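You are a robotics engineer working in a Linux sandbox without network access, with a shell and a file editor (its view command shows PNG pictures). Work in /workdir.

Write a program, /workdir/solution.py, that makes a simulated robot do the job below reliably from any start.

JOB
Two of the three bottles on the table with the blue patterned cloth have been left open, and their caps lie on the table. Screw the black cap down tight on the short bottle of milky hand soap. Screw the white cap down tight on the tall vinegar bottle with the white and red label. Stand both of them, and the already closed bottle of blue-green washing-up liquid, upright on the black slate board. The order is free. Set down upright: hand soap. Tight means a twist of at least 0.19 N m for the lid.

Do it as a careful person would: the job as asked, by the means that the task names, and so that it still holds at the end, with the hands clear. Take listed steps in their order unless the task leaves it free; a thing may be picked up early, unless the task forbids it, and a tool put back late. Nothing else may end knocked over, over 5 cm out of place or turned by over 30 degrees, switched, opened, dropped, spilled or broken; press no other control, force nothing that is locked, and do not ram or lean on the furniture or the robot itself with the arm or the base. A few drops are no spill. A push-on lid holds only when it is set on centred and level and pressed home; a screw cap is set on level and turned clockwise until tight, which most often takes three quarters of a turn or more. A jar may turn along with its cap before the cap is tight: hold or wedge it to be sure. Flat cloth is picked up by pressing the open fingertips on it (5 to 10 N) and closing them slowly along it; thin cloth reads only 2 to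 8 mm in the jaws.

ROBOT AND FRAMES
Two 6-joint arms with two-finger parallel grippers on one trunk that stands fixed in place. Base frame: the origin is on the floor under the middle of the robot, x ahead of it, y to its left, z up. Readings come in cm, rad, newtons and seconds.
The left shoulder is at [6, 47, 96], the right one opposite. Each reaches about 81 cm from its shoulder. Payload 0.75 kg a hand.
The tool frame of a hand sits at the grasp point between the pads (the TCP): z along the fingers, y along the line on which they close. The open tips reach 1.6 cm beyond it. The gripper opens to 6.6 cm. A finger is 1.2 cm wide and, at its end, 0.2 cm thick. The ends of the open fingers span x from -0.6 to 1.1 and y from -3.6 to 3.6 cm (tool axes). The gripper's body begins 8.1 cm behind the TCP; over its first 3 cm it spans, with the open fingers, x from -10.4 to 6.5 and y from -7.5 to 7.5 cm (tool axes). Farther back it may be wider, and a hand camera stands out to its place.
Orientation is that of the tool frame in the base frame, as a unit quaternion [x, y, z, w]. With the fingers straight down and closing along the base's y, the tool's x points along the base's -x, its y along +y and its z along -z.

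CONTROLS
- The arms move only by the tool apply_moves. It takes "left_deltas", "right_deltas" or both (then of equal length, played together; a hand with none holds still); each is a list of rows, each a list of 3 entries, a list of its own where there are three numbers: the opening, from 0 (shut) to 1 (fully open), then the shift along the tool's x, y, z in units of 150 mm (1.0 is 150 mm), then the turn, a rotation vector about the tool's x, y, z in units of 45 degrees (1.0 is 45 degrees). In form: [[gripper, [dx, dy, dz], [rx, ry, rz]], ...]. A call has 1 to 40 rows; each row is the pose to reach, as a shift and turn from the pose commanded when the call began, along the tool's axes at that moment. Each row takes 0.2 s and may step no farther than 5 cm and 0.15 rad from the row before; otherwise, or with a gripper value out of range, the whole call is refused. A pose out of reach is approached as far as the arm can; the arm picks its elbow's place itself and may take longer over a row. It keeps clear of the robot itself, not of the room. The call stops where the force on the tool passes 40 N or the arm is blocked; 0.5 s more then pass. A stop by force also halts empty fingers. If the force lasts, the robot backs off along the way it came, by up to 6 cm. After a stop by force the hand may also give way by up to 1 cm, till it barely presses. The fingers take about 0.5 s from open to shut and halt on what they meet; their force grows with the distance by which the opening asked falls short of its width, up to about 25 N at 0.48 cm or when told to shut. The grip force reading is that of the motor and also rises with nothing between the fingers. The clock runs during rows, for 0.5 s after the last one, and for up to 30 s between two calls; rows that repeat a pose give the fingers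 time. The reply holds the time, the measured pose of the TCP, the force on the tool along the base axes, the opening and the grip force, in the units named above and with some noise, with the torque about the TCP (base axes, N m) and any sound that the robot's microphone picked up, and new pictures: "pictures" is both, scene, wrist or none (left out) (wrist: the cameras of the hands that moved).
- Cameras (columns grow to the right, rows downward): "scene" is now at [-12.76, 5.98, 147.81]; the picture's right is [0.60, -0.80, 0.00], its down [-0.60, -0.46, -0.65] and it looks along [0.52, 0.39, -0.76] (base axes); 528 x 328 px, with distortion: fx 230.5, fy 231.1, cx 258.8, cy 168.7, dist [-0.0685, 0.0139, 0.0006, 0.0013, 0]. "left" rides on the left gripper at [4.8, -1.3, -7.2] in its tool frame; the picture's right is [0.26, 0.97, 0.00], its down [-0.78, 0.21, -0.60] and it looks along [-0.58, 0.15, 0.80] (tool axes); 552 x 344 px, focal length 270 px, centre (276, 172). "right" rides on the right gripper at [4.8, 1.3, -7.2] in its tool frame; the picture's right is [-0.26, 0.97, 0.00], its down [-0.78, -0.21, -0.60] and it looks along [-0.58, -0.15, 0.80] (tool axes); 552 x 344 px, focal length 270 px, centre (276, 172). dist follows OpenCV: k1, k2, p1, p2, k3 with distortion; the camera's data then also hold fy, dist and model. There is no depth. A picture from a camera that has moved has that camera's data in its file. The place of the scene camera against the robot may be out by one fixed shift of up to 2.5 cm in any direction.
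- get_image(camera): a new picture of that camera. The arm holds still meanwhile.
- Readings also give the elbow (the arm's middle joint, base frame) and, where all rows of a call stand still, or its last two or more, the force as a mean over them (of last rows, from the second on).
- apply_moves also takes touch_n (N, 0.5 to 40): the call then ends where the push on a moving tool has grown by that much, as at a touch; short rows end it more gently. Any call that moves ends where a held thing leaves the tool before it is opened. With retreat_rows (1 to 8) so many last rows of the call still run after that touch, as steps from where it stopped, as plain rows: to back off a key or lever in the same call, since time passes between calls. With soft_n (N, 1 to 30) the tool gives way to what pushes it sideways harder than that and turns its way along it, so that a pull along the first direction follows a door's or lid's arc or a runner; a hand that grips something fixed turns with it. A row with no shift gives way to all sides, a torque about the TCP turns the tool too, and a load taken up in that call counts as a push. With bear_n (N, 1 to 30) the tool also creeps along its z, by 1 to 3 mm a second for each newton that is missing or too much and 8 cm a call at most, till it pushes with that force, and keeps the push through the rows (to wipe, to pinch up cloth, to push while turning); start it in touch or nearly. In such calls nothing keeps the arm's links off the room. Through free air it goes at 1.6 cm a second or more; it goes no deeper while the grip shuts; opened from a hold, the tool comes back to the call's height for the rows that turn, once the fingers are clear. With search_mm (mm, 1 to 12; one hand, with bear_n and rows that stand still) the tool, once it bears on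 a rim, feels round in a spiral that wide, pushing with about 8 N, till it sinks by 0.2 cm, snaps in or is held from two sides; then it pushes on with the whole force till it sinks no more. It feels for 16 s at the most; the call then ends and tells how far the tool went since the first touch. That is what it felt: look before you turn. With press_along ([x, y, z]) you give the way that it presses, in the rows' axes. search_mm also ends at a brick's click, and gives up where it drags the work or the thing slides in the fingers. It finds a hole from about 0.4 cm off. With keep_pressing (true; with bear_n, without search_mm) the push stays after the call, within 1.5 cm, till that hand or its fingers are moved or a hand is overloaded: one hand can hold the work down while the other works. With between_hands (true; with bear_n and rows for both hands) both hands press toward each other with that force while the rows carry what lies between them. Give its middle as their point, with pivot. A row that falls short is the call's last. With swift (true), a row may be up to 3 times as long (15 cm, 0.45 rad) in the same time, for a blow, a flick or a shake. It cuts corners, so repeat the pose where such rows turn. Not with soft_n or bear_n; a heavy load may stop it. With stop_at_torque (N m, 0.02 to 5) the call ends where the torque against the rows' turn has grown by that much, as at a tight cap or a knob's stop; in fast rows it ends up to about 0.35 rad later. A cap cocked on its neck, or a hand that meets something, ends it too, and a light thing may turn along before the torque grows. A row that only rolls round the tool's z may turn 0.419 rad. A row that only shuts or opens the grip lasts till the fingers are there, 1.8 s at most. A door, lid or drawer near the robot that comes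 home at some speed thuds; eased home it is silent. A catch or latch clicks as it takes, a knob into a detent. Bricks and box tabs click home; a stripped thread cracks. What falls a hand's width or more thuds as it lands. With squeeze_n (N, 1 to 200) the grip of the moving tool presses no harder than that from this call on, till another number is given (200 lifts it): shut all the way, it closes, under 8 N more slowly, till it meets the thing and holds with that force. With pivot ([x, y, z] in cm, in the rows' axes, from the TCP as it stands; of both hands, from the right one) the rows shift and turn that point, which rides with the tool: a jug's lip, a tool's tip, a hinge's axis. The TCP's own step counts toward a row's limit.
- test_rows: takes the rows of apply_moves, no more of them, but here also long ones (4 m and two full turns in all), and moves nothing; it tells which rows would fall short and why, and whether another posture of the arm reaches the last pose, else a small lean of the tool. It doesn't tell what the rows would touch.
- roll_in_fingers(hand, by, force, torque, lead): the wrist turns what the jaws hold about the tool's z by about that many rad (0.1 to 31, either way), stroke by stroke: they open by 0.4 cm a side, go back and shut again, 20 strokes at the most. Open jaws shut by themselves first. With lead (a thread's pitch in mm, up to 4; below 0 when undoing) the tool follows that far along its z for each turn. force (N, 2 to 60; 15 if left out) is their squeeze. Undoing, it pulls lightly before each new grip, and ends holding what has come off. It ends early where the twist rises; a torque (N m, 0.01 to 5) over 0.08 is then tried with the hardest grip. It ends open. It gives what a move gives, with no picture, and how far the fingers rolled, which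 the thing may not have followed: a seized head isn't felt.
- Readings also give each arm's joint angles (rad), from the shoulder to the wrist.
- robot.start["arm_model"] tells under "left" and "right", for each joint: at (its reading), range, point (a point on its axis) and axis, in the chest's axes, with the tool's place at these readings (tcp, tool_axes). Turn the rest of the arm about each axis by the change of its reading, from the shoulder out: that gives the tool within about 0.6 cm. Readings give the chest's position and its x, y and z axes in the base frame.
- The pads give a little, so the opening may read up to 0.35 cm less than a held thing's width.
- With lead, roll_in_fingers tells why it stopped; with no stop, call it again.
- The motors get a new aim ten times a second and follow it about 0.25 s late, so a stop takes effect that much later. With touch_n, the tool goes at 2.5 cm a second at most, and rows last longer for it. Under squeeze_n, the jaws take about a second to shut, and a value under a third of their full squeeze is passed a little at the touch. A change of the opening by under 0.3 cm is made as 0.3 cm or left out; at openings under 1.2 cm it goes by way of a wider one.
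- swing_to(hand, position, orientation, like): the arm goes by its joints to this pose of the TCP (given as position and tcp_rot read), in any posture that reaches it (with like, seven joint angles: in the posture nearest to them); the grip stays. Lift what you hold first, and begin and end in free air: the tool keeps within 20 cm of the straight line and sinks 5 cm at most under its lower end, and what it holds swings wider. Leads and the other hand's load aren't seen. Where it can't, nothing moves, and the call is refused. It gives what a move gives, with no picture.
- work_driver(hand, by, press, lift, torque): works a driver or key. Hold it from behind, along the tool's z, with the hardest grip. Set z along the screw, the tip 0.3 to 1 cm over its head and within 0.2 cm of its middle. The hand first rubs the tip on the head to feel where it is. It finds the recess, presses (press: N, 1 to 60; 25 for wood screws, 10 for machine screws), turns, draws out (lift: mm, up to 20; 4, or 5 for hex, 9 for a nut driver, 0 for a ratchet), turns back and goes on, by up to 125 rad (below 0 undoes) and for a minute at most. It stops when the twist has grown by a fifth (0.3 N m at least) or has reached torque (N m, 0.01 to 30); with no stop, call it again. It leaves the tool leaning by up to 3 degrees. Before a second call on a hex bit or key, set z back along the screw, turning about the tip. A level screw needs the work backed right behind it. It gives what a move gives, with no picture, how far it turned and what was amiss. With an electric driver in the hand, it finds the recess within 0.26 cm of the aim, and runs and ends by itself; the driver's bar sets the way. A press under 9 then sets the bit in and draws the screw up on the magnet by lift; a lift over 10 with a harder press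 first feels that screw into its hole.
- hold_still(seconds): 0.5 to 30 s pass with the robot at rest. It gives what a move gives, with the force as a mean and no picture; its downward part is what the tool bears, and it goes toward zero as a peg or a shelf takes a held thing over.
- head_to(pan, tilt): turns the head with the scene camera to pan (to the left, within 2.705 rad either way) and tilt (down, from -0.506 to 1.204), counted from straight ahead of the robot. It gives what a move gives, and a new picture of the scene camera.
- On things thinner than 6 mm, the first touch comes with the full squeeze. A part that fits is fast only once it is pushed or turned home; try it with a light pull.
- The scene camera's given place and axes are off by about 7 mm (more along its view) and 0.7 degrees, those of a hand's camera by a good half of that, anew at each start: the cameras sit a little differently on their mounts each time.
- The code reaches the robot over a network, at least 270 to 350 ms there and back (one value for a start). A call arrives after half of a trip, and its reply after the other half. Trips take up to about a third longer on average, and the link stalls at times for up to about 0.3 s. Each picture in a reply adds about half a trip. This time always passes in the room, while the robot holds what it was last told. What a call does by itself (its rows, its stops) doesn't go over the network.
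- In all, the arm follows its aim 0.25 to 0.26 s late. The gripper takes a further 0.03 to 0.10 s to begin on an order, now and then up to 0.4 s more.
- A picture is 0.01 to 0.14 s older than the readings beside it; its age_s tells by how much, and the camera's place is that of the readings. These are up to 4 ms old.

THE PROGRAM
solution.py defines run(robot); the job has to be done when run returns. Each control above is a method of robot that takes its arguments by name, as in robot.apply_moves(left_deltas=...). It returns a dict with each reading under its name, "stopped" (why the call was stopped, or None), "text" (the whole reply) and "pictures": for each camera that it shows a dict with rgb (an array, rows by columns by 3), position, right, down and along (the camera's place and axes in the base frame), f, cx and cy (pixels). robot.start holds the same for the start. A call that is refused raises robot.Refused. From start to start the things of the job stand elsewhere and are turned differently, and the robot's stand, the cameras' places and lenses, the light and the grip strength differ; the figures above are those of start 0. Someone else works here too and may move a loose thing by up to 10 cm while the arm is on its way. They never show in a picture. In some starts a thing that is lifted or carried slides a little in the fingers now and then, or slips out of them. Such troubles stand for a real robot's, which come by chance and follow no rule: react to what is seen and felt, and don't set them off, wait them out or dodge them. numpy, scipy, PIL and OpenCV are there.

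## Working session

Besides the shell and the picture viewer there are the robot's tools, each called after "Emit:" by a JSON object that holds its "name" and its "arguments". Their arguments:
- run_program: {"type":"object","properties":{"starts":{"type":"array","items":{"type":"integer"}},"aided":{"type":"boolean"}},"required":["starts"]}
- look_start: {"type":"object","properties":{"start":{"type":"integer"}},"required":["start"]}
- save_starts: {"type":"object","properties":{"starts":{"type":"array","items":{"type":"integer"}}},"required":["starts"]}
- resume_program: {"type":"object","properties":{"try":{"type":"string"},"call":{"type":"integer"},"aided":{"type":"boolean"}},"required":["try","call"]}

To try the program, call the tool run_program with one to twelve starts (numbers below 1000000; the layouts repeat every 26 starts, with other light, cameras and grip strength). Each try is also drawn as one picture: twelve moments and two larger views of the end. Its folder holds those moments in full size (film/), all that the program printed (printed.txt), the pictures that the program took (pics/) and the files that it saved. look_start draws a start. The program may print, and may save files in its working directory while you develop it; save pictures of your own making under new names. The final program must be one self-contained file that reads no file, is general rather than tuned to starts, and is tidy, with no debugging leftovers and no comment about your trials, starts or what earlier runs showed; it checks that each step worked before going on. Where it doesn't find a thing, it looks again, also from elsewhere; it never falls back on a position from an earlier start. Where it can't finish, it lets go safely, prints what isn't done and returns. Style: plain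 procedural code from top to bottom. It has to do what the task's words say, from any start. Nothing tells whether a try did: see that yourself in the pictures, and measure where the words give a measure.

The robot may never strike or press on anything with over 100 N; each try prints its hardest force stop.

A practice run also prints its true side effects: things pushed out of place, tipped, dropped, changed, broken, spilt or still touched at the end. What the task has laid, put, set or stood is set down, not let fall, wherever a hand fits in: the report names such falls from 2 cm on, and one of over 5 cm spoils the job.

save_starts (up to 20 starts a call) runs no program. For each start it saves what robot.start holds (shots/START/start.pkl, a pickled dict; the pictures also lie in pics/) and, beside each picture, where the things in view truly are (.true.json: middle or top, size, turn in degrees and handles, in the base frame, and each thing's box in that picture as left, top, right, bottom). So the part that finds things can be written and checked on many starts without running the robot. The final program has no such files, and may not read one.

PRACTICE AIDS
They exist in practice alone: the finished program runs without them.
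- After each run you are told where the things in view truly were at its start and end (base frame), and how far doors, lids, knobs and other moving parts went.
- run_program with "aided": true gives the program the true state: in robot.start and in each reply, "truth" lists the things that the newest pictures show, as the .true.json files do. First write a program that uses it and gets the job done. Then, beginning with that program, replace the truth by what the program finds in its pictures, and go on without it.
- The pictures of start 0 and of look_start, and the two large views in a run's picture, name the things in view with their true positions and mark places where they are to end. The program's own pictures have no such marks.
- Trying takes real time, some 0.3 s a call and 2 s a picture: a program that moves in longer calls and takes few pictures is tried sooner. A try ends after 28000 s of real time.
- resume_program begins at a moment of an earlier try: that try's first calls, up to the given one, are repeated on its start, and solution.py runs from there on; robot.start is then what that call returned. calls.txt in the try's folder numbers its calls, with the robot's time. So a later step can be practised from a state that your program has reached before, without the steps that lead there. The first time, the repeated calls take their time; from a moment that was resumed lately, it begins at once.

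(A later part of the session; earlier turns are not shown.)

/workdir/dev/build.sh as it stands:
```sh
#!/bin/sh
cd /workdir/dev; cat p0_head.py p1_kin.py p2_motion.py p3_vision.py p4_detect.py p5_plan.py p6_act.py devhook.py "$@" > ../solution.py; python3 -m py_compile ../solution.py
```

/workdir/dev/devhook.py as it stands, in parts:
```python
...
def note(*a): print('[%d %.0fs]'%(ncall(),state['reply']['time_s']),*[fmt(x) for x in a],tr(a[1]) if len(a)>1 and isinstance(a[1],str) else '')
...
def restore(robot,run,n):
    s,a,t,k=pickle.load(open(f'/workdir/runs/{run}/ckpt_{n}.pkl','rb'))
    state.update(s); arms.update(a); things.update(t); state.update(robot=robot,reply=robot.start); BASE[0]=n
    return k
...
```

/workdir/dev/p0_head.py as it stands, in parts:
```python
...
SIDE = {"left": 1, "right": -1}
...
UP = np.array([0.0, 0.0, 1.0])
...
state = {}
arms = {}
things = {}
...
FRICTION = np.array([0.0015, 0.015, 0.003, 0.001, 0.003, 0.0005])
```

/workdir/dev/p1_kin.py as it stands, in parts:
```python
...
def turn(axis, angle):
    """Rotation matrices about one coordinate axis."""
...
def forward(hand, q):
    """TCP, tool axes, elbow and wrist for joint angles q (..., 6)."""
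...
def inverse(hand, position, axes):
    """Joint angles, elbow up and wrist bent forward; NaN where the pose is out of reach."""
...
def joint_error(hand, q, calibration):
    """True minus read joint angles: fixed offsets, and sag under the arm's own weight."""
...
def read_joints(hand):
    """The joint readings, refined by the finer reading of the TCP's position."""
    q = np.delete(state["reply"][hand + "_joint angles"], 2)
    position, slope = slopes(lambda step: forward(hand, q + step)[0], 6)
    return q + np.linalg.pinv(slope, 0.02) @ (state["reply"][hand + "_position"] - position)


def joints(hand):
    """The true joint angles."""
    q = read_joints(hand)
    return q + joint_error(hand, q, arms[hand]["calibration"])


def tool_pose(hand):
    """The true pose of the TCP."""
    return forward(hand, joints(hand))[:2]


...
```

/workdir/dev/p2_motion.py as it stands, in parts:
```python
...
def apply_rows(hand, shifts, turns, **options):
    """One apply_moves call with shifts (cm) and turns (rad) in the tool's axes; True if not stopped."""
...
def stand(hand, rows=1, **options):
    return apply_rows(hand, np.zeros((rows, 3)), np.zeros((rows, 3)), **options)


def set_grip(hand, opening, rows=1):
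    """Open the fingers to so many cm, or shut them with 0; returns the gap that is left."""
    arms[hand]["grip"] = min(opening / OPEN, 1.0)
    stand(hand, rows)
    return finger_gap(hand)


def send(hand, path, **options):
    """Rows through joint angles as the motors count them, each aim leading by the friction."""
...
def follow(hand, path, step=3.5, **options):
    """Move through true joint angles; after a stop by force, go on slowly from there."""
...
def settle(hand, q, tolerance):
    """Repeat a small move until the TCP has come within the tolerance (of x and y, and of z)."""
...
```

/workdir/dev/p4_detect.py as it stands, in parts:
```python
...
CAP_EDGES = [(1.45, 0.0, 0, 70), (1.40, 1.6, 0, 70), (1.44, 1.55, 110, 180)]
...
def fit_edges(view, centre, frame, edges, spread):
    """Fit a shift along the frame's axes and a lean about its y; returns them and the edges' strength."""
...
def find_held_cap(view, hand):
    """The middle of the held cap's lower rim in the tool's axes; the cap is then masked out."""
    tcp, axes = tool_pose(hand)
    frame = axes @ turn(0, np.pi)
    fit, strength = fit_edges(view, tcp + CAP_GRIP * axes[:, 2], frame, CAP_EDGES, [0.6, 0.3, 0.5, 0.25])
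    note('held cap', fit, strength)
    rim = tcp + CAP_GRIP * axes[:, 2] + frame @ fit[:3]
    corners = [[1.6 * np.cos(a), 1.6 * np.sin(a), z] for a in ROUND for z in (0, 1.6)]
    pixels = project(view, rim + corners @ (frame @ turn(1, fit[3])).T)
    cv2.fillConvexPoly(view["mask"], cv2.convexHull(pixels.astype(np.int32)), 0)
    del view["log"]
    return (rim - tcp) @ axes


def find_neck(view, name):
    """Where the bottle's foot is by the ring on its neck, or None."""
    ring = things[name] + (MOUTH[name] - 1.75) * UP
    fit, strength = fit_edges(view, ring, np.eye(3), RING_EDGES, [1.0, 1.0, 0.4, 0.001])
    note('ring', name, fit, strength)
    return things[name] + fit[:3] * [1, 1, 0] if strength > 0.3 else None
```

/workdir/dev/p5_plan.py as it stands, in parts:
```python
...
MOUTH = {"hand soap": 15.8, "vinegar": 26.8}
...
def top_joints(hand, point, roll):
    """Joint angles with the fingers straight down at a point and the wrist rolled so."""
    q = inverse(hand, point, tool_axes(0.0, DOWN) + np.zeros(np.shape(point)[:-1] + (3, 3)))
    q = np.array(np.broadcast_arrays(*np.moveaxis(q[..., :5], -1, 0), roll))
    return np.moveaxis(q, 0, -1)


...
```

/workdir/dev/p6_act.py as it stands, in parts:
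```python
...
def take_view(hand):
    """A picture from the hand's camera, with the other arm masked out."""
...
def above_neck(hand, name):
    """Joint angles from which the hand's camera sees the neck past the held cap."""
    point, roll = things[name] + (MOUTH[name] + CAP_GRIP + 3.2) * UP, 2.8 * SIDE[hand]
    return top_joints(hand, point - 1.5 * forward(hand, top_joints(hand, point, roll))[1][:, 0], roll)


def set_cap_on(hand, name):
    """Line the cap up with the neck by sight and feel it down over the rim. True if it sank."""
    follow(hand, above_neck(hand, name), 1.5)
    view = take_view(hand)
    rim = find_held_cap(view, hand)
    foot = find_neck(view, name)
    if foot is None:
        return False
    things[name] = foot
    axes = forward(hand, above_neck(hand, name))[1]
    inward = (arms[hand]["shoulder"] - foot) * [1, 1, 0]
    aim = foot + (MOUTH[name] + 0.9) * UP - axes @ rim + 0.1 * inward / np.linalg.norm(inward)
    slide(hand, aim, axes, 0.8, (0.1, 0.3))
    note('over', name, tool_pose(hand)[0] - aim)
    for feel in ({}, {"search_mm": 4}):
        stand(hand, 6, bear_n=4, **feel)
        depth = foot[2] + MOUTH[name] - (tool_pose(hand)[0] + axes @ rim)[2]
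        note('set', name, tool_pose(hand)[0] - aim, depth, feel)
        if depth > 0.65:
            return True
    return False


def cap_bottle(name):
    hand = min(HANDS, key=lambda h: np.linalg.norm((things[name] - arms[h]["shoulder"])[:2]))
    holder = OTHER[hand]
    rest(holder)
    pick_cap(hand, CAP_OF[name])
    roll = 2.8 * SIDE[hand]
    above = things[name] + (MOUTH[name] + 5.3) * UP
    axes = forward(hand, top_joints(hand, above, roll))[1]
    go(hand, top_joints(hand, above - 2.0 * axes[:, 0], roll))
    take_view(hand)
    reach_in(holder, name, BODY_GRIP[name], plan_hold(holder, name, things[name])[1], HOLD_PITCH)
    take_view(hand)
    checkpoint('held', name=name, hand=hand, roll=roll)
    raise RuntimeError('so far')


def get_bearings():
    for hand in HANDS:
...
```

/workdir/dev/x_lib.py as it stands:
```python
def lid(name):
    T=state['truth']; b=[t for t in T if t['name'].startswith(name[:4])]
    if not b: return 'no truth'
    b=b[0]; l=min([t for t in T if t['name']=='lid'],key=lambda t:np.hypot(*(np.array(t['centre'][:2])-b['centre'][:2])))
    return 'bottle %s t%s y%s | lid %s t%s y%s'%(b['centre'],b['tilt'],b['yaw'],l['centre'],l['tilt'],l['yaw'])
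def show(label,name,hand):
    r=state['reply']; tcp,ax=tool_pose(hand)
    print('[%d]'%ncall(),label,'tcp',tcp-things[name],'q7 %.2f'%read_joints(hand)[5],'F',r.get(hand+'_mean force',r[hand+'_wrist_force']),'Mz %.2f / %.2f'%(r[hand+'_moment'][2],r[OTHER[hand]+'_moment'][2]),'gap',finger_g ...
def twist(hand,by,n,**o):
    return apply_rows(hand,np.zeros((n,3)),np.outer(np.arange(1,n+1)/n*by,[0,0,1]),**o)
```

View /workdir/runs/020_start4/film.png

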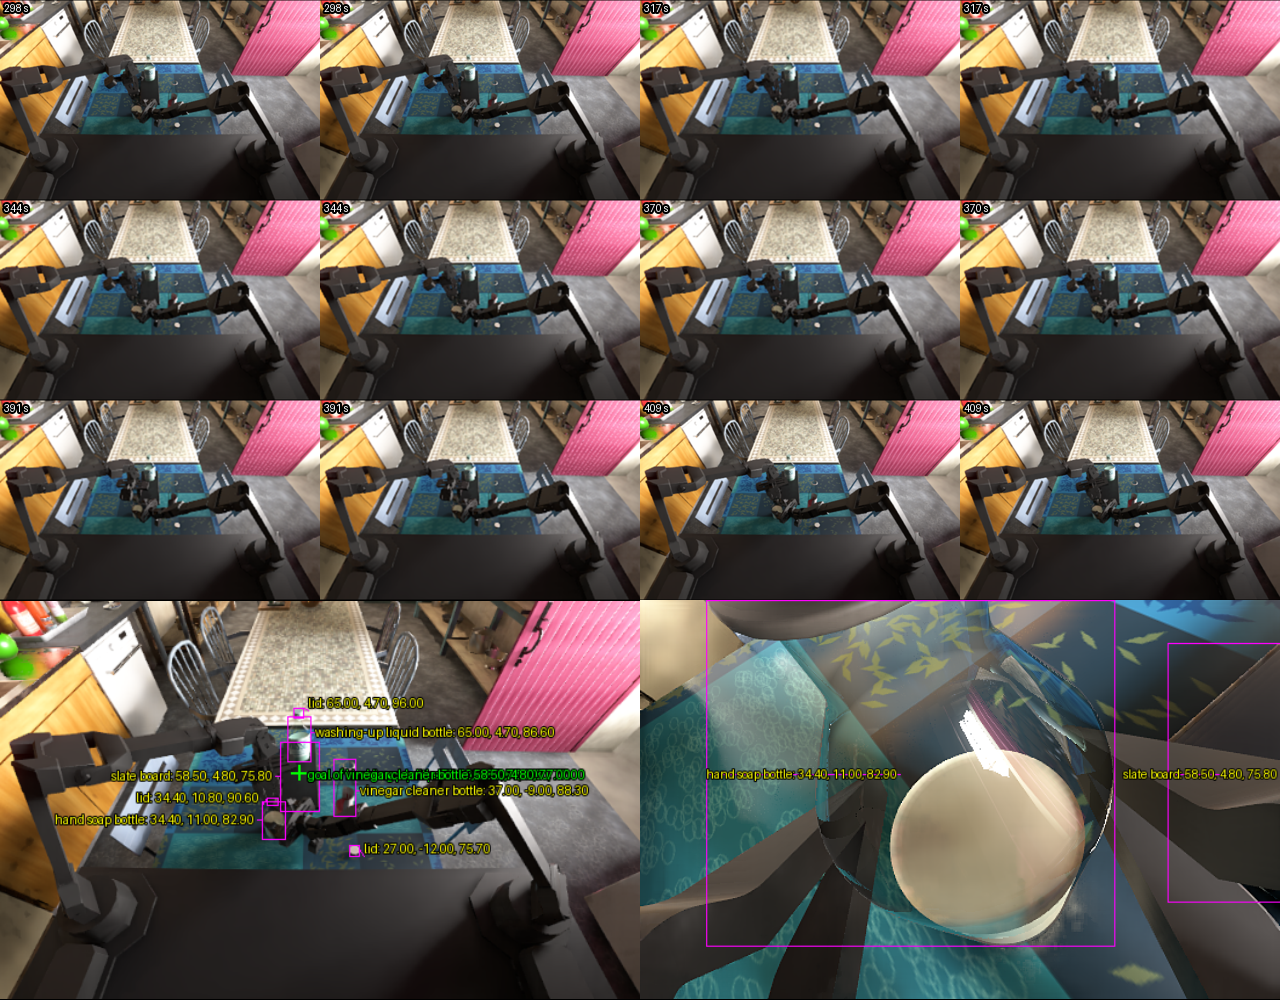

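```bash
cd /workdir/dev
python3 - <<'E'
s=open('p2_motion.py').read()
s+='''

def descend(hand, position, axes, heights):
    """Come down on a point in steps: no joint turns back, so each step can make up for the last."""
    for height in heights:
        q, here = inverse(hand, position + height * UP, axes), read_joints(hand)
        send(hand, np.linspace(here, q - joint_error(hand, q, arms[hand]["calibration"]), 4)[1:])
        note('  descend', height, tool_pose(hand)[0] - position - height * UP, state['reply'][hand + '_wrist_force'])
'''
open('p2_motion.py','w').write(s)
E
cat > x_set.py <<'E'
def main(robot):
    restore(robot,'016_start4',120)
    name='hand soap'; hand='left'; holder='right'
    for trial in range(6):
        print('--- trial',trial)
        follow(hand, above_neck(hand, name), 1.5)
        view = take_view(hand)
        rim = find_held_cap(view, hand)
        foot = things[name] = find_neck(view, name)
        axes = forward(hand, above_neck(hand, name))[1]
        inward = (arms[hand]["shoulder"] - foot) * [1, 1, 0]; inward/=np.linalg.norm(inward)
        aim = foot + MOUTH[name] * UP - axes @ rim + 0.12 * inward
        descend(hand,aim,axes,(2.8,2.0,1.3,0.7))
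        view = take_view(hand); rim2 = find_held_cap(view, hand); foot2=find_neck(view,name); tcp,ax=tool_pose(hand)
        if foot2 is not None: print('   seen offset in tool',(tcp+ax@rim2-foot2)@ax)
        stand(hand, 5, bear_n=2)
        tcp,ax=tool_pose(hand); e=tcp-aim
        print('   RESULT outward %.2f tang %.2f depth %.2f'%(-e@inward,np.cross(inward,e)[2],-e[2])); show('set',name,hand)
        apply_rows(hand,np.outer([-0.5,-1.2,-2],[0,0,1]),np.zeros((3,3))); arms[hand]['lead']=-FRICTION*[0,0,1,0,-1,0]
E
./build.sh x_lib.py x_set.py
```

```text
(no output)
```

Emit:
{"name": "resume_program", "arguments": {"try": "016_start4", "call": 120, "aided": true}}

```text
start 4: the program ran to its end; ended at 385 s after 54 calls; force stops 0; side effects: hand soap is still touched; hand soap/cap is still touched; picture: runs/021_start4/film.png
truly, at the start (base frame, cm): washing-up liquid bottle middle [27.8, -3.7, 84.8], turned -110.0 degrees; slate board middle [58.5, 4.8, 75.8], turned -178.0 degrees; hand soap bottle middle [37.0, 19.0, 82.8], turned 0.0 degrees; vinegar cleaner bottle middle [37.0, -9.0, 88.3], turned 0.0 degrees; lid middle [27.8, -3.7, 94.2], turned -110.0 degrees; lid middle [27.0, -12.0, 75.7], turned 0.0 degrees; lid middle [27.0, 22.0, 75.7], turned 0.0 degrees
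truly, at the end (base frame, cm): washing-up liquid bottle middle [65.0, 4.7, 86.6], turned -70.0 degrees; slate board middle [58.5, 4.8, 75.8], turned -178.0 degrees; hand soap bottle middle [34.5, 11.4, 82.8], turned 1.0 degrees; vinegar cleaner bottle middle [37.0, -9.0, 88.3], turned 0.0 degrees; lid middle [34.1, 11.8, 92.4], turned 114.0 degrees; lid middle [27.0, -12.0, 75.7], turned 0.0 degrees; lid middle [65.0, 4.7, 96.0], turned -70.0 degrees
 91.7] t8 y114.0
--- trial 3
[149 344s] held cap [-0.17  0.03 -0.02  0.12] 0.62 
[149 344s] ring hand soap [-0.02  0.04 -0.07 -0.  ] 0.45  true [34.5, 11.4, 82.8] tilt 0 yaw 1.0
[150 347s]   descend 2.80 [-0.02  0.27  0.02] [-11.9, 15.5, -4.5] 
[151 348s]   descend 2.00 [-0.07 -0.1  -0.  ] [-6.6, 8.6, 0.0] 
[152 350s]   descend 1.30 [ 0.2  -0.22  0.33] [2.0, -4.2, 6.8] 
[153 351s]   descend 0.70 [ 0.03  0.11 -0.09] [3.9, -4.0, 5.8] 
[154 352s] held cap [-0.22  0.06 -0.02  0.16] 0.51 
[154 352s] ring hand soap [ 0.04  0.01  0.06 -0.  ] 0.48  true [34.5, 11.4, 82.8] tilt 0 yaw 1.0
   seen offset in tool [ -0.24  -0.1  -16.39]
   RESULT outward 0.06 tang -0.07 depth -0.29
[155] set tcp [ 0.05 -0.08 17.96] q7 2.83 F [2.93, -2.97, 7.88] Mz -0.03 / 0.06 gap 2.84 bottle [34.5, 11.4, 82.8] t0 y1.0 | lid [34.4, 11.6, 91.8] t12 y115.0
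--- trial 4
[158 359s] held cap [-0.24  0.02 -0.04  0.18] 0.62 
[158 359s] ring hand soap [-0.02  0.01  0.06 -0.  ] 0.46  true [34.5, 11.4, 82.8] tilt 0 yaw 1.0
[159 361s]   descend 2.80 [-0.11  0.17  0.09] [-11.2, 14.5, -4.5] 
[160 362s]   descend 2.00 [ 0.09 -0.17  0.25] [-0.1, 0.0, 4.6] 
[161 364s]   descend 1.30 [-0.02 -0.09 -0.14] [-2.4, 3.3, 2.0] 
[162 365s]   descend 0.70 [-0.07 -0.06  0.1 ] [-0.9, 0.5, 3.6] 
[163 366s] held cap [-0.22 -0.02 -0.12  0.17] 0.46 
[163 366s] ring hand soap [ 0.03 -0.    0.02  0.  ] 0.51  true [34.5, 11.4, 82.8] tilt 0 yaw 1.0
   seen offset in tool [ -0.2    0.28 -16.48]
   RESULT outward 0.08 tang 0.07 depth -0.31
[164] set tcp [-0.03 -0.25 18.  ] q7 2.83 F [1.26, -2.46, 6.25] Mz 0.01 / 0.08 gap 2.84 bottle [34.5, 11.4, 82.8] t0 y1.0 | lid [34.3, 11.4, 91.8] t12 y114.0
--- trial 5
[167 373s] held cap [-0.23  0.03 -0.03  0.18] 0.62 
[167 373s] ring hand soap [-0.01  0.02 -0.23 -0.  ] 0.47  true [34.5, 11.4, 82.8] tilt 0 yaw 1.0
[168 375s]   descend 2.80 [0.08 0.25 0.18] [-12.3, 15.5, -4.7] 
[169 377s]   descend 2.00 [ 0.09 -0.22  0.31] [3.1, -2.7, 6.1] 
[170 378s]   descend 1.30 [0.04 0.06 0.05] [1.5, -4.0, 7.0] 
[171 380s]   descend 0.70 [-0.    0.03 -0.06] [2.7, -2.2, 6.3] 
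[172 381s] held cap [-0.14  0.02  0.04  0.16] 0.45 
[172 381s] ring hand soap [ 0.06 -0.04  0.12 -0.  ] 0.51  true [34.5, 11.4, 82.8] tilt 0 yaw 1.0
   seen offset in tool [ -0.11   0.11 -16.46]
   RESULT outward -0.01 tang 0.01 depth -0.30
[173] set tcp [-0.04 -0.13 17.98] q7 2.83 F [2.86, -2.41, 7.96] Mz -0.02 / 0.09 gap 2.84 bottle [34.5, 11.4, 82.8] t0 y1.0 | lid [34.3, 11.5, 91.8] t12 y115.0
real 157 [(42, 126), (12, 25)]
```

```bash
cd /workdir/dev; cat ../runs/021_start4/printed.txt | cut -c1-200 | sed 's/ true .*//'
```

```text
--- trial 0
[122 302s] held cap [-0.16  0.06 -0.    0.11] 0.63 
[122 302s] ring hand soap [0.09 0.1  0.09 0.  ] 0.44 
[123 304s]   descend 2.80 [-0.22  0.38  0.01] [-11.6, 14.4, -5.1] 
[124 305s]   descend 2.00 [ 0.08 -0.06  0.1 ] [-8.8, 10.6, -0.4] 
[125 307s]   descend 1.30 [ 0.13 -0.15  0.21] [3.9, -3.6, 6.2] 
[126 308s]   descend 0.70 [-0.02 -0.07  0.12] [3.7, -2.7, 6.6] 
[127 309s] held cap [-0.14  0.    0.    0.11] 0.50 
[127 309s] ring hand soap [0.03 0.09 0.01 0.  ] 0.51 
   seen offset in tool [  0.07   0.18 -16.58]
   RESULT outward 0.02 tang 0.07 depth -0.29
[128] set tcp [-0.12 -0.13 17.94] q7 2.83 F [2.75, -2.26, 6.51] Mz -0.02 / -0.05 gap 2.84 bottle [34.5, 11.4, 82.8] t1 y0.0 | lid [34.4, 11.4, 91.8] t7 y114.0
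--- trial 1
[131 316s] held cap [-0.15  0.06  0.02  0.11] 0.63 
[131 316s] ring hand soap [-0.    0.08 -0.12  0.  ] 0.48 
[132 318s]   descend 2.80 [-0.06  0.24  0.02] [-11.2, 15.1, -5.5] 
[133 320s]   descend 2.00 [ 0.16 -0.19  0.24] [2.8, -3.0, 7.0] 
[134 321s]   descend 1.30 [ 0.01 -0.05  0.07] [2.3, -2.9, 6.6] 
[135 322s]   descend 0.70 [-0.04  0.    0.11] [3.2, -2.7, 7.0] 
[136 324s] held cap [-0.18  0.06 -0.03  0.11] 0.52 
[136 324s] ring hand soap [-0.    0.02 -0.07 -0.  ] 0.50 
   seen offset in tool [ -0.13   0.05 -16.42]
   RESULT outward -0.03 tang 0.02 depth -0.25
[137] set tcp [-0.11 -0.05 17.88] q7 2.84 F [1.68, -2.26, 6.44] Mz -0.05 / -0.03 gap 2.84 bottle [34.5, 11.4, 82.8] t1 y0.0 | lid [34.4, 11.6, 91.7] t7 y115.0
--- trial 2
[140 330s] held cap [-0.16  0.06  0.    0.12] 0.63 
[140 330s] ring hand soap [-0.05 -0.02  0.13 -0.  ] 0.45 
[141 332s]   descend 2.80 [-0.09  0.08  0.03] [-10.4, 14.8, -4.7] 
[142 334s]   descend 2.00 [ 0.15 -0.19  0.32] [3.4, -3.0, 6.6] 
[143 335s]   descend 1.30 [-0.02 -0.    0.07] [3.2, -2.5, 6.4] 
[144 337s]   descend 0.70 [-0.03  0.01 -0.15] [-2.9, 2.5, 2.9] 
[145 338s] held cap [-0.15  0.01  0.    0.12] 0.49 
[145 338s] ring hand soap [ 0.01  0.1  -0.15  0.  ] 0.49 
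   seen offset in tool [ -0.16   0.2  -16.32]
   RESULT outward 0.01 tang 0.02 depth -0.23
[146] set tcp [-0.09 -0.1  17.88] q7 2.83 F [1.19, -1.58, 6.03] Mz 0.02 / 0.03 gap 2.84 bottle [34.5, 11.4, 82.8] t0 y1.0 | lid [34.4, 11.5, 91.7] t8 y114.0
--- trial 3
[149 344s] held cap [-0.17  0.03 -0.02  0.12] 0.62 
[149 344s] ring hand soap [-0.02  0.04 -0.07 -0.  ] 0.45 
[150 347s]   descend 2.80 [-0.02  0.27  0.02] [-11.9, 15.5, -4.5] 
[151 348s]   descend 2.00 [-0.07 -0.1  -0.  ] [-6.6, 8.6, 0.0] 
[152 350s]   descend 1.30 [ 0.2  -0.22  0.33] [2.0, -4.2, 6.8] 
[153 351s]   descend 0.70 [ 0.03  0.11 -0.09] [3.9, -4.0, 5.8] 
[154 352s] held cap [-0.22  0.06 -0.02  0.16] 0.51 
[154 352s] ring hand soap [ 0.04  0.01  0.06 -0.  ] 0.48 
   seen offset in tool [ -0.24  -0.1  -16.39]
   RESULT outward 0.06 tang -0.07 depth -0.29
[155] set tcp [ 0.05 -0.08 17.96] q7 2.83 F [2.93, -2.97, 7.88] Mz -0.03 / 0.06 gap 2.84 bottle [34.5, 11.4, 82.8] t0 y1.0 | lid [34.4, 11.6, 91.8] t12 y115.0
--- trial 4
[158 359s] held cap [-0.24  0.02 -0.04  0.18] 0.62 
[158 359s] ring hand soap [-0.02  0.01  0.06 -0.  ] 0.46 
[159 361s]   descend 2.80 [-0.11  0.17  0.09] [-11.2, 14.5, -4.5] 
[160 362s]   descend 2.00 [ 0.09 -0.17  0.25] [-0.1, 0.0, 4.6] 
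[161 364s]   descend 1.30 [-0.02 -0.09 -0.14] [-2.4, 3.3, 2.0] 
[162 365s]   descend 0.70 [-0.07 -0.06  0.1 ] [-0.9, 0.5, 3.6] 
[163 366s] held cap [-0.22 -0.02 -0.12  0.17] 0.46 
[163 366s] ring hand soap [ 0.03 -0.    0.02  0.  ] 0.51 
   seen offset in tool [ -0.2    0.28 -16.48]
   RESULT outward 0.08 tang 0.07 depth -0.31
[164] set tcp [-0.03 -0.25 18.  ] q7 2.83 F [1.26, -2.46, 6.25] Mz 0.01 / 0.08 gap 2.84 bottle [34.5, 11.4, 82.8] t0 y1.0 | lid [34.3, 11.4, 91.8] t12 y114.0
--- trial 5
[167 373s] held cap [-0.23  0.03 -0.03  0.18] 0.62 
[167 373s] ring hand soap [-0.01  0.02 -0.23 -0.  ] 0.47 
[168 375s]   descend 2.80 [0.08 0.25 0.18] [-12.3, 15.5, -4.7] 
[169 377s]   descend 2.00 [ 0.09 -0.22  0.31] [3.1, -2.7, 6.1] 
[170 378s]   descend 1.30 [0.04 0.06 0.05] [1.5, -4.0, 7.0] 
[171 380s]   descend 0.70 [-0.    0.03 -0.06] [2.7, -2.2, 6.3] 
[172 381s] held cap [-0.14  0.02  0.04  0.16] 0.45 
[172 381s] ring hand soap [ 0.06 -0.04  0.12 -0.  ] 0.51 
   seen offset in tool [ -0.11   0.11 -16.46]
   RESULT outward -0.01 tang 0.01 depth -0.30
[173] set tcp [-0.04 -0.13 17.98] q7 2.83 F [2.86, -2.41, 7.96] Mz -0.02 / 0.09 gap 2.84 bottle [34.5, 11.4, 82.8] t0 y1.0 | lid [34.3, 11.5, 91.8] t12 y115.0
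real 157 [(42, 126), (12, 25)]
```

```bash
cd /workdir/dev; python3 - <<'E'
s=open('p4_detect.py').read()
s=s.replace('''"""The middle of the held cap's lower rim in the tool's axes; the cap is then masked out."""''','''"""The middle of the held cap's lower rim in the tool's axes, and its lean; masks the cap out."""''')
s=s.replace("    return (rim - tcp) @ axes\n","    return (rim - tcp) @ axes, fit[3]\n")
open('p4_detect.py','w').write(s)
E
cat > x_set.py <<'E'
def main(robot):
    restore(robot,'016_start4',120)
    name='hand soap'; hand='left'; holder='right'
    for trial,(side,ex,ey) in enumerate([(1,0,0),(1,0.15,0.2),(1,-0.15,-0.2),(-1,0,0),(-1,0.15,-0.2),(-1,-0.15,0.2)]):
        print('--- trial',trial,side,ex,ey)
        follow(hand, above_neck(hand, name), 1.5)
        view = take_view(hand)
        rim,lean = find_held_cap(view, hand)
        foot = things[name] = find_neck(view, name)
        level = forward(hand, above_neck(hand, name))[1]
        axes = level @ turn(1, lean - side*0.16)
        aim = foot + MOUTH[name] * UP - axes @ rim + level@[side*0.35+ex,ey,0]
        descend(hand,aim,axes,(3.0,2.2,1.5,0.8)); show('over',name,hand)
        sweep=np.r_[np.zeros(4),np.linspace(0,1,9)[1:],np.ones(6)]
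        apply_rows(hand,np.outer(sweep,(level[:,0]*(-0.95 if side>0 else 0.55))@axes),np.zeros((len(sweep),3)),bear_n=3)
        tcp,ax=tool_pose(hand); e=tcp+ax@rim-foot-MOUTH[name]*UP
        print('   RESULT',e@level); show('set',name,hand)
        apply_rows(hand,np.outer([0.5,1.2,2,2.6],UP@ax),np.zeros((4,3))); arms[hand]['lead']=-FRICTION*[0,0,1,0,-1,0]
E
./build.sh x_lib.py x_set.py
```

```text
(no output)
```

Emit:
{"name": "resume_program", "arguments": {"try": "016_start4", "call": 120, "aided": true}}

```text
start 4: the program ran to its end; ended at 391 s after 48 calls; force stops 0; side effects: hand soap is still touched; hand soap/cap is still touched; picture: runs/022_start4/film.png
truly, at the start (base frame, cm): washing-up liquid bottle middle [27.8, -3.7, 84.8], turned -110.0 degrees; slate board middle [58.5, 4.8, 75.8], turned -178.0 degrees; hand soap bottle middle [37.0, 19.0, 82.8], turned 0.0 degrees; vinegar cleaner bottle middle [37.0, -9.0, 88.3], turned 0.0 degrees; lid middle [27.8, -3.7, 94.2], turned -110.0 degrees; lid middle [27.0, -12.0, 75.7], turned 0.0 degrees; lid middle [27.0, 22.0, 75.7], turned 0.0 degrees
truly, at the end (base frame, cm): washing-up liquid bottle middle [65.0, 4.7, 86.6], turned -70.0 degrees; slate board middle [58.5, 4.8, 75.8], turned -178.0 degrees; hand soap bottle middle [34.3, 11.4, 82.9], turned 0.0 degrees; vinegar cleaner bottle middle [37.0, -9.0, 88.3], turned 0.0 degrees; lid middle [34.0, 11.9, 92.3], turned 115.0 degrees; lid middle [27.0, -12.0, 75.7], turned 0.0 degrees; lid middle [65.0, 4.7, 96.0], turned -70.0 degrees
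set tcp [-0.06  0.02 16.91] q7 2.84 F [13.26, -20.49, 9.79] Mz 0.04 / -0.11 gap 2.84 bottle [34.1, 11.6, 82.9] t3 y1.0 | lid [34.2, 12.1, 90.8] t3 y114.0
--- trial 3 -1 0 0
[146 348s] held cap [ 0.    0.02 -0.05 -0.03] 0.66 
[146 348s] ring hand soap [0.03 0.15 0.26 0.  ] 0.47  true [34.1, 11.7, 83.0] tilt 5 yaw 0.0
[147 350s]   descend 3.00 [-0.14  0.04  0.16] [12.5, -15.4, 2.0] 
[148 351s]   descend 2.20 [0.05 0.04 0.31] [-0.3, -0.4, 5.4] 
[149 353s]   descend 1.50 [ 0.06  0.03 -0.12] [-0.2, 0.6, 5.1] 
[150 354s]   descend 0.80 [ 0.   -0.08  0.08] [2.8, -2.1, 7.2] 
[150] over tcp [-0.21  0.49 18.57] q7 2.79 F [2.8, -2.1, 7.2] Mz -0.06 / 0.11 gap 2.84 bottle [34.1, 11.7, 83.0] t5 y0.0 | lid [34.1, 12.5, 92.4] t9 y115.0
   RESULT [ 0.26 -0.16  0.77]
[151] set tcp [ 0.13  0.04 16.92] q7 2.79 F [-6.47, 11.25, 8.06] Mz -0.10 / 0.11 gap 2.84 bottle [34.2, 11.6, 82.9] t4 y0.0 | lid [34.5, 12.0, 90.8] t8 y115.0
--- trial 4 -1 0.15 -0.2
[154 363s] held cap [-0.03  0.01 -0.06 -0.01] 0.65 
[154 363s] ring hand soap [-0.03 -0.04  0.08 -0.  ] 0.46  true [34.2, 11.6, 82.9] tilt 3 yaw 0.0
[155 365s]   descend 3.00 [ 0.   -0.21  0.15] [11.4, -15.2, 2.5] 
[156 367s]   descend 2.20 [ 0.03 -0.03  0.19] [-1.7, -0.6, 4.3] 
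[157 368s]   descend 1.50 [-0.01  0.02  0.14] [1.8, -1.9, 7.1] 
[158 370s]   descend 0.80 [-0.07  0.01  0.06] [3.8, -1.7, 7.2] 
[158] over tcp [-0.04  0.5  18.55] q7 2.78 F [3.8, -1.7, 7.2] Mz -0.03 / 0.07 gap 2.84 bottle [34.2, 11.6, 82.9] t3 y0.0 | lid [34.3, 12.4, 92.4] t9 y115.0
   RESULT [ 0.37 -0.18  0.79]
[159] set tcp [ 0.2  -0.05 16.9 ] q7 2.78 F [-9.44, 13.08, 9.11] Mz -0.02 / 0.10 gap 2.84 bottle [34.3, 11.5, 82.9] t3 y0.0 | lid [34.5, 11.9, 90.8] t8 y115.0
--- trial 5 -1 -0.15 0.2
[162 378s] held cap [-0.06 -0.01 -0.08  0.01] 0.66 
[162 378s] ring hand soap [ 0.13 -0.25  0.03  0.  ] 0.45  true [34.3, 11.5, 82.9] tilt 3 yaw 0.0
[163 380s]   descend 3.00 [ 0.16 -0.2   0.28] [12.6, -14.7, 1.9] 
[164 382s]   descend 2.20 [ 0.05 -0.04  0.07] [3.7, -2.9, 5.9] 
[165 384s]   descend 1.50 [0.02 0.06 0.27] [2.0, -2.2, 7.0] 
[166 385s]   descend 0.80 [-0.02 -0.03 -0.02] [2.8, -1.5, 6.1] 
[166] over tcp [-0.45  0.62 18.5 ] q7 2.78 F [2.8, -1.5, 6.1] Mz -0.05 / -0.04 gap 2.84 bottle [34.3, 11.5, 82.9] t3 y0.0 | lid [34.0, 12.3, 92.3] t9 y115.0
   RESULT [0.13 0.06 0.07]
[167] set tcp [-0.1   0.11 17.65] q7 2.78 F [-8.39, 12.92, 9.14] Mz -0.03 / -0.11 gap 2.84 bottle [34.4, 11.4, 82.9] t2 y0.0 | lid [34.3, 11.8, 91.5] t9 y115.0
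real 180 [(42, 164), (6, 14)]
```

```bash
cd /workdir/dev; cat ../runs/022_start4/printed.txt | cut -c1-200 | sed 's/ true .*//' | grep -v 'descend [123]'
```

```text
--- trial 0 1 0 0
[122 302s] held cap [-0.16  0.06 -0.    0.11] 0.63 
[122 302s] ring hand soap [0.1  0.11 0.07 0.  ] 0.45 
[126 308s]   descend 0.80 [ 0.02 -0.04 -0.06] [2.1, -4.0, 6.3] 
[126] over tcp [ 0.16 -0.63 18.38] q7 2.85 F [2.1, -4.0, 6.3] Mz 0.00 / -0.04 gap 2.84 bottle [34.5, 11.4, 82.8] t1 y0.0 | lid [34.6, 11.0, 92.2] t10 y114.0
   RESULT [-0.1   0.11  0.69]
[127] set tcp [-0.12 -0.18 16.96] q7 2.85 F [12.95, -19.46, 9.49] Mz 0.02 / 0.04 gap 2.84 bottle [34.4, 11.4, 82.8] t0 y1.0 | lid [34.4, 11.4, 90.8] t11 y114.0
--- trial 1 1 0.15 0.2
[130 317s] held cap [-0.15  0.02 -0.    0.11] 0.62 
[130 317s] ring hand soap [-0.3   0.42 -0.04  0.  ] 0.48 
[134 324s]   descend 0.80 [-0.    0.02 -0.03] [1.4, -4.2, 7.0] 
[134] over tcp [ 0.03 -0.76 18.41] q7 2.85 F [1.4, -4.2, 7.0] Mz 0.00 / 0.10 gap 2.84 bottle [34.2, 11.6, 82.9] t2 y1.0 | lid [34.2, 11.3, 92.3] t10 y115.0
   RESULT [-0.2   0.13  0.34]
[135] set tcp [-0.13 -0.08 17.3 ] q7 2.84 F [10.51, -15.21, 6.55] Mz -0.06 / -0.03 gap 2.84 bottle [34.0, 11.7, 82.9] t2 y1.0 | lid [34.1, 11.9, 91.1] t10 y114.0
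--- trial 2 1 -0.15 -0.2
[138 332s] held cap [-0.15  0.03 -0.01  0.1 ] 0.63 
[138 332s] ring hand soap [ 0.05  0.1  -0.04  0.  ] 0.47 
[142 339s]   descend 0.80 [ 0.02  0.11 -0.18] [4.2, -5.5, 6.1] 
[142] over tcp [ 0.34 -0.26 18.26] q7 2.85 F [4.2, -5.5, 6.1] Mz 0.08 / 0.08 gap 2.84 bottle [34.2, 11.6, 82.9] t3 y0.0 | lid [34.6, 11.9, 92.1] t11 y115.0
   RESULT [-0.27  0.02  0.74]
[143] set tcp [-0.06  0.02 16.91] q7 2.84 F [13.26, -20.49, 9.79] Mz 0.04 / -0.11 gap 2.84 bottle [34.1, 11.6, 82.9] t3 y1.0 | lid [34.2, 12.1, 90.8] t3 y114.0
--- trial 3 -1 0 0
[146 348s] held cap [ 0.    0.02 -0.05 -0.03] 0.66 
[146 348s] ring hand soap [0.03 0.15 0.26 0.  ] 0.47 
[150 354s]   descend 0.80 [ 0.   -0.08  0.08] [2.8, -2.1, 7.2] 
[150] over tcp [-0.21  0.49 18.57] q7 2.79 F [2.8, -2.1, 7.2] Mz -0.06 / 0.11 gap 2.84 bottle [34.1, 11.7, 83.0] t5 y0.0 | lid [34.1, 12.5, 92.4] t9 y115.0
   RESULT [ 0.26 -0.16  0.77]
[151] set tcp [ 0.13  0.04 16.92] q7 2.79 F [-6.47, 11.25, 8.06] Mz -0.10 / 0.11 gap 2.84 bottle [34.2, 11.6, 82.9] t4 y0.0 | lid [34.5, 12.0, 90.8] t8 y115.0
--- trial 4 -1 0.15 -0.2
[154 363s] held cap [-0.03  0.01 -0.06 -0.01] 0.65 
[154 363s] ring hand soap [-0.03 -0.04  0.08 -0.  ] 0.46 
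[158 370s]   descend 0.80 [-0.07  0.01  0.06] [3.8, -1.7, 7.2] 
[158] over tcp [-0.04  0.5  18.55] q7 2.78 F [3.8, -1.7, 7.2] Mz -0.03 / 0.07 gap 2.84 bottle [34.2, 11.6, 82.9] t3 y0.0 | lid [34.3, 12.4, 92.4] t9 y115.0
   RESULT [ 0.37 -0.18  0.79]
[159] set tcp [ 0.2  -0.05 16.9 ] q7 2.78 F [-9.44, 13.08, 9.11] Mz -0.02 / 0.10 gap 2.84 bottle [34.3, 11.5, 82.9] t3 y0.0 | lid [34.5, 11.9, 90.8] t8 y115.0
--- trial 5 -1 -0.15 0.2
[162 378s] held cap [-0.06 -0.01 -0.08  0.01] 0.66 
[162 378s] ring hand soap [ 0.13 -0.25  0.03  0.  ] 0.45 
[166 385s]   descend 0.80 [-0.02 -0.03 -0.02] [2.8, -1.5, 6.1] 
[166] over tcp [-0.45  0.62 18.5 ] q7 2.78 F [2.8, -1.5, 6.1] Mz -0.05 / -0.04 gap 2.84 bottle [34.3, 11.5, 82.9] t3 y0.0 | lid [34.0, 12.3, 92.3] t9 y115.0
   RESULT [0.13 0.06 0.07]
[167] set tcp [-0.1   0.11 17.65] q7 2.78 F [-8.39, 12.92, 9.14] Mz -0.03 / -0.11 gap 2.84 bottle [34.4, 11.4, 82.9] t2 y0.0 | lid [34.3, 11.8, 91.5] t9 y115.0
real 180 [(42, 164), (6, 14)]
```

```bash
cd /workdir/dev; python3 - <<'E'
s=open('p6_act.py').read()
a=s.index("def set_cap_on"); b=s.index("def cap_bottle")
s=s[:a]+'''def set_cap_on(hand, name):
    """Hook the cap's lower edge over the neck and draw it across until it sinks. True if it did."""
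    follow(hand, above_neck(hand, name), 1.5)
    view = take_view(hand)
    rim, lean = find_held_cap(view, hand)
    foot = find_neck(view, name)
    if foot is None:
        return False
    things[name] = foot
    level = forward(hand, above_neck(hand, name))[1]
    low_side = 1 if lean > 0.05 else -1
    axes = level @ turn(1, lean - 0.16 * low_side)
    centred = foot + MOUTH[name] * UP - axes @ rim
    descend(hand, centred + (0.05 + 0.3 * low_side) * level[:, 0], axes, (3.0, 2.2, 1.5, 0.8))
    for rows, across in ((4, 0.6 if low_side > 0 else 0.4), (1, 0.35), (1, 0.35), (1, -0.3)):
        shares = np.r_[np.zeros(rows), np.linspace(0.2, 1, 5), np.ones(4)]
        apply_rows(hand, np.outer(shares, -low_side * across * level[:, 0] @ axes), np.zeros((len(shares), 3)), bear_n=3)
        note('set', name, (tool_pose(hand)[0] - centred) @ level)
        if centred[2] - tool_pose(hand)[0][2] > 0.6:
            return True
    return False


def twist(hand, angle, step, **options):
    """Roll the hand clockwise about the cap; True if nothing stopped it."""
    rows = int(abs(angle) / step) + 1
    return apply_rows(hand, np.zeros((rows, 3)), np.outer(np.linspace(0, angle, rows + 1)[1:], UP), **options)


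def regrip_cap(hand, name):
    """Let the cap settle on the neck, centre the fingers on it and take it again for a new stroke."""
    set_grip(hand, 4.4, 2)
    rim = things[name] + (MOUTH[name] - 1.0) * UP
    fit, strength = fit_edges(take_view(hand), rim, np.eye(3), CAP_EDGES, [0.9, 0.9, 0.3, 0.001])
    note('cap on neck', name, fit, strength)
    if strength > 0.3:
        things[name] = things[name] + fit[:3] * [1, 1, 0]
    q = top_joints(hand, things[name] + (MOUTH[name] + 0.6) * UP, joints(hand)[5])
    settle(hand, q, (0.15, 0.3))
    q[5] = 2.8 * SIDE[hand]
    if abs(joints(hand)[5] - q[5]) > 0.3:
        twist(hand, -abs(joints(hand)[5] - q[5]), 0.38)
        settle(hand, q, (0.15, 0.3))
    gap = set_grip(hand, 0, 3)
    note('regripped', name, gap, tool_pose(hand)[0] - forward(hand, q)[0])
    return gap


'''+s[b:]
open('p6_act.py','w').write(s)
E
cat > x_screw.py <<'E'
def main(robot):
    restore(robot,'016_start4',120)
    name='hand soap'; hand='left'; holder='right'
    for k in range(3):
        if set_cap_on(hand,name): break
    else: return
    show('set',name,hand)
    regrip_cap(hand,name); show('regrip',name,hand)
    twist(hand,5.5,0.14,bear_n=2,stop_at_torque=0.15); show('turn',name,hand)
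    for k in range(7):
        twist(hand,0.1,0.06); show('step',name,hand)
    regrip_cap(hand,name); show('regrip',name,hand)
    for k in range(5):
        twist(hand,0.08,0.06); show('step',name,hand)
    set_grip(hand,4.0,2); show('open',name,hand); set_grip(hand,0,3)
    for k in range(6):
        twist(hand,-0.04,0.03); show('undo',name,hand)
E
./build.sh x_lib.py x_screw.py
```

```text
(no output)
```

Emit:
{"name": "resume_program", "arguments": {"try": "016_start4", "call": 120, "aided": true}}

```text
start 4: the program ran to its end; ended at 321 s after 13 calls; force stops 0; side effects: hand soap is still touched; hand soap/cap is still touched; picture: runs/023_start4/film.png
truly, at the start (base frame, cm): washing-up liquid bottle middle [27.8, -3.7, 84.8], turned -110.0 degrees; slate board middle [58.5, 4.8, 75.8], turned -178.0 degrees; hand soap bottle middle [37.0, 19.0, 82.8], turned 0.0 degrees; vinegar cleaner bottle middle [37.0, -9.0, 88.3], turned 0.0 degrees; lid middle [27.8, -3.7, 94.2], turned -110.0 degrees; lid middle [27.0, -12.0, 75.7], turned 0.0 degrees; lid middle [27.0, 22.0, 75.7], turned 0.0 degrees
truly, at the end (base frame, cm): washing-up liquid bottle middle [65.0, 4.7, 86.6], turned -70.0 degrees; slate board middle [58.5, 4.8, 75.8], turned -178.0 degrees; hand soap bottle middle [34.5, 11.4, 82.8], turned 0.0 degrees; vinegar cleaner bottle middle [37.0, -9.0, 88.3], turned 0.0 degrees; lid middle [34.5, 11.4, 90.6], turned 115.0 degrees; lid middle [27.0, -12.0, 75.7], turned 0.0 degrees; lid middle [65.0, 4.7, 96.0], turned -70.0 degrees
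[122 302s] held cap [-0.16  0.06  0.01  0.12] 0.63 
[122 302s] ring hand soap [0.1  0.12 0.09 0.  ] 0.43  true [34.5, 11.4, 82.8] tilt 1 yaw 0.0
[123 304s]   descend 3.00 [-0.21  0.31  0.19] [-12.3, 15.8, -4.8] 
[124 305s]   descend 2.20 [ 0.02 -0.04  0.05] [-3.9, 4.7, 3.0] 
[125 307s]   descend 1.50 [ 0.13 -0.15  0.26] [2.0, -2.8, 6.4] 
[126 308s]   descend 0.80 [ 0.09 -0.01  0.01] [3.0, -3.4, 6.5] 
[127 312s] set hand soap [0.05 0.06 0.73]  true [34.4, 11.4, 82.8] tilt 0 yaw 0.0
[127] set tcp [-0.02 -0.32 16.91] q7 2.85 F [9.26, -12.36, 9.74] Mz -0.01 / -0.07 gap 2.84 bottle [34.4, 11.4, 82.8] t0 y0.0 | lid [34.5, 11.3, 90.7] t8 y115.0
[129 315s] cap on neck hand soap [-0.06 -0.11  0.03  0.  ] 0.59  true [34.5, 11.4, 82.8] tilt 0 yaw 0.0
[133 321s] regripped hand soap 2.80 [ 0.16 -0.17  0.14]  true [34.5, 11.4, 82.8] tilt 0 yaw 0.0
[133] regrip tcp [ 0.16 -0.17 16.54] q7 2.85 F [-4.15, 6.83, -0.6] Mz 0.00 / 0.01 gap 2.8 bottle [34.5, 11.4, 82.8] t0 y0.0 | lid [34.5, 11.4, 90.6] t0 y115.0
Traceback (most recent call last):
  File "solution.py", line 1219, in run
    try: main(robot)
         ~~~~^^^^^^^
  File "solution.py", line 1240, in main
    twist(hand,5.5,0.14,bear_n=2,stop_at_torque=0.15); show('turn',name,hand)
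    ~~~~~^^^^^^^^^^^^^^^^^^^^^^^^^^^^^^^^^^^^^^^^^^^^
  File "solution.py", line 1231, in twist
    return apply_rows(hand,np.zeros((n,3)),np.outer(np.arange(1,n+1)/n*by,[0,0,1]),**o)
                           ~~~~~~~~^^^^^^^
TypeError: 'float' object cannot be interpreted as an integer
real 40 [(11, 35), (2, 4)]
```

```bash
cd /workdir/dev; cat ../runs/023_start4/printed.txt | cut -c1-200 | grep -v 'descend [123]' | head -24
```

```text
[122 302s] held cap [-0.16  0.06  0.01  0.12] 0.63 
[122 302s] ring hand soap [0.1  0.12 0.09 0.  ] 0.43  true [34.5, 11.4, 82.8] tilt 1 yaw 0.0
[126 308s]   descend 0.80 [ 0.09 -0.01  0.01] [3.0, -3.4, 6.5] 
[127 312s] set hand soap [0.05 0.06 0.73]  true [34.4, 11.4, 82.8] tilt 0 yaw 0.0
[127] set tcp [-0.02 -0.32 16.91] q7 2.85 F [9.26, -12.36, 9.74] Mz -0.01 / -0.07 gap 2.84 bottle [34.4, 11.4, 82.8] t0 y0.0 | lid [34.5, 11.3, 90.7] t8 y115.0
[129 315s] cap on neck hand soap [-0.06 -0.11  0.03  0.  ] 0.59  true [34.5, 11.4, 82.8] tilt 0 yaw 0.0
[133 321s] regripped hand soap 2.80 [ 0.16 -0.17  0.14]  true [34.5, 11.4, 82.8] tilt 0 yaw 0.0
[133] regrip tcp [ 0.16 -0.17 16.54] q7 2.85 F [-4.15, 6.83, -0.6] Mz 0.00 / 0.01 gap 2.8 bottle [34.5, 11.4, 82.8] t0 y0.0 | lid [34.5, 11.4, 90.6] t0 y115.0
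Traceback (most recent call last):
  File "solution.py", line 1219, in run
    try: main(robot)
         ~~~~^^^^^^^
  File "solution.py", line 1240, in main
    twist(hand,5.5,0.14,bear_n=2,stop_at_torque=0.15); show('turn',name,hand)
    ~~~~~^^^^^^^^^^^^^^^^^^^^^^^^^^^^^^^^^^^^^^^^^^^^
  File "solution.py", line 1231, in twist
    return apply_rows(hand,np.zeros((n,3)),np.outer(np.arange(1,n+1)/n*by,[0,0,1]),**o)
                           ~~~~~~~~^^^^^^^
TypeError: 'float' object cannot be interpreted as an integer
real 40 [(11, 35), (2, 4)]
```

```bash
cd /workdir/dev; python3 - <<'E'
s=open('x_lib.py').read()
s=s[:s.index('def twist')]
open('x_lib.py','w').write(s)
s=open('p6_act.py').read()
a=s.index("def regrip_cap"); b=s.index("def cap_bottle")
s=s[:a]+'''def let_go_of_cap(hand, name):
    set_grip(hand, 4.6, 2)
    follow(hand, top_joints(hand, things[name] + (MOUTH[name] + 3.6) * UP, joints(hand)[5]), 1.2)


def regrip_cap(hand, name):
    """Let the cap settle on the neck, then take it by its middle for a new stroke."""
    let_go_of_cap(hand, name)
    back = 2.8 - SIDE[hand] * joints(hand)[5]
    if back > 0.3:
        twist(hand, -back, 0.38)
    rim = things[name] + (MOUTH[name] - 1.0) * UP
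    fit, strength = fit_edges(take_view(hand), rim, np.eye(3), CAP_EDGES, [0.9, 0.9, 0.3, 0.001])
    note('cap on neck', name, fit, strength)
    if strength > 0.3:
        things[name] = things[name] + fit[:3] * [1, 1, 0]
    pose = forward(hand, top_joints(hand, things[name] + (MOUTH[name] + 0.7) * UP, joints(hand)[5]))[:2]
    descend(hand, *pose, (2.1, 1.4, 0.7, 0))
    gap = set_grip(hand, 0, 3)
    note('regripped', name, gap, tool_pose(hand)[0] - pose[0])
    return gap


'''+s[b:]
open('p6_act.py','w').write(s)
E
./build.sh x_lib.py x_screw.py
```

```text
(no output)
```

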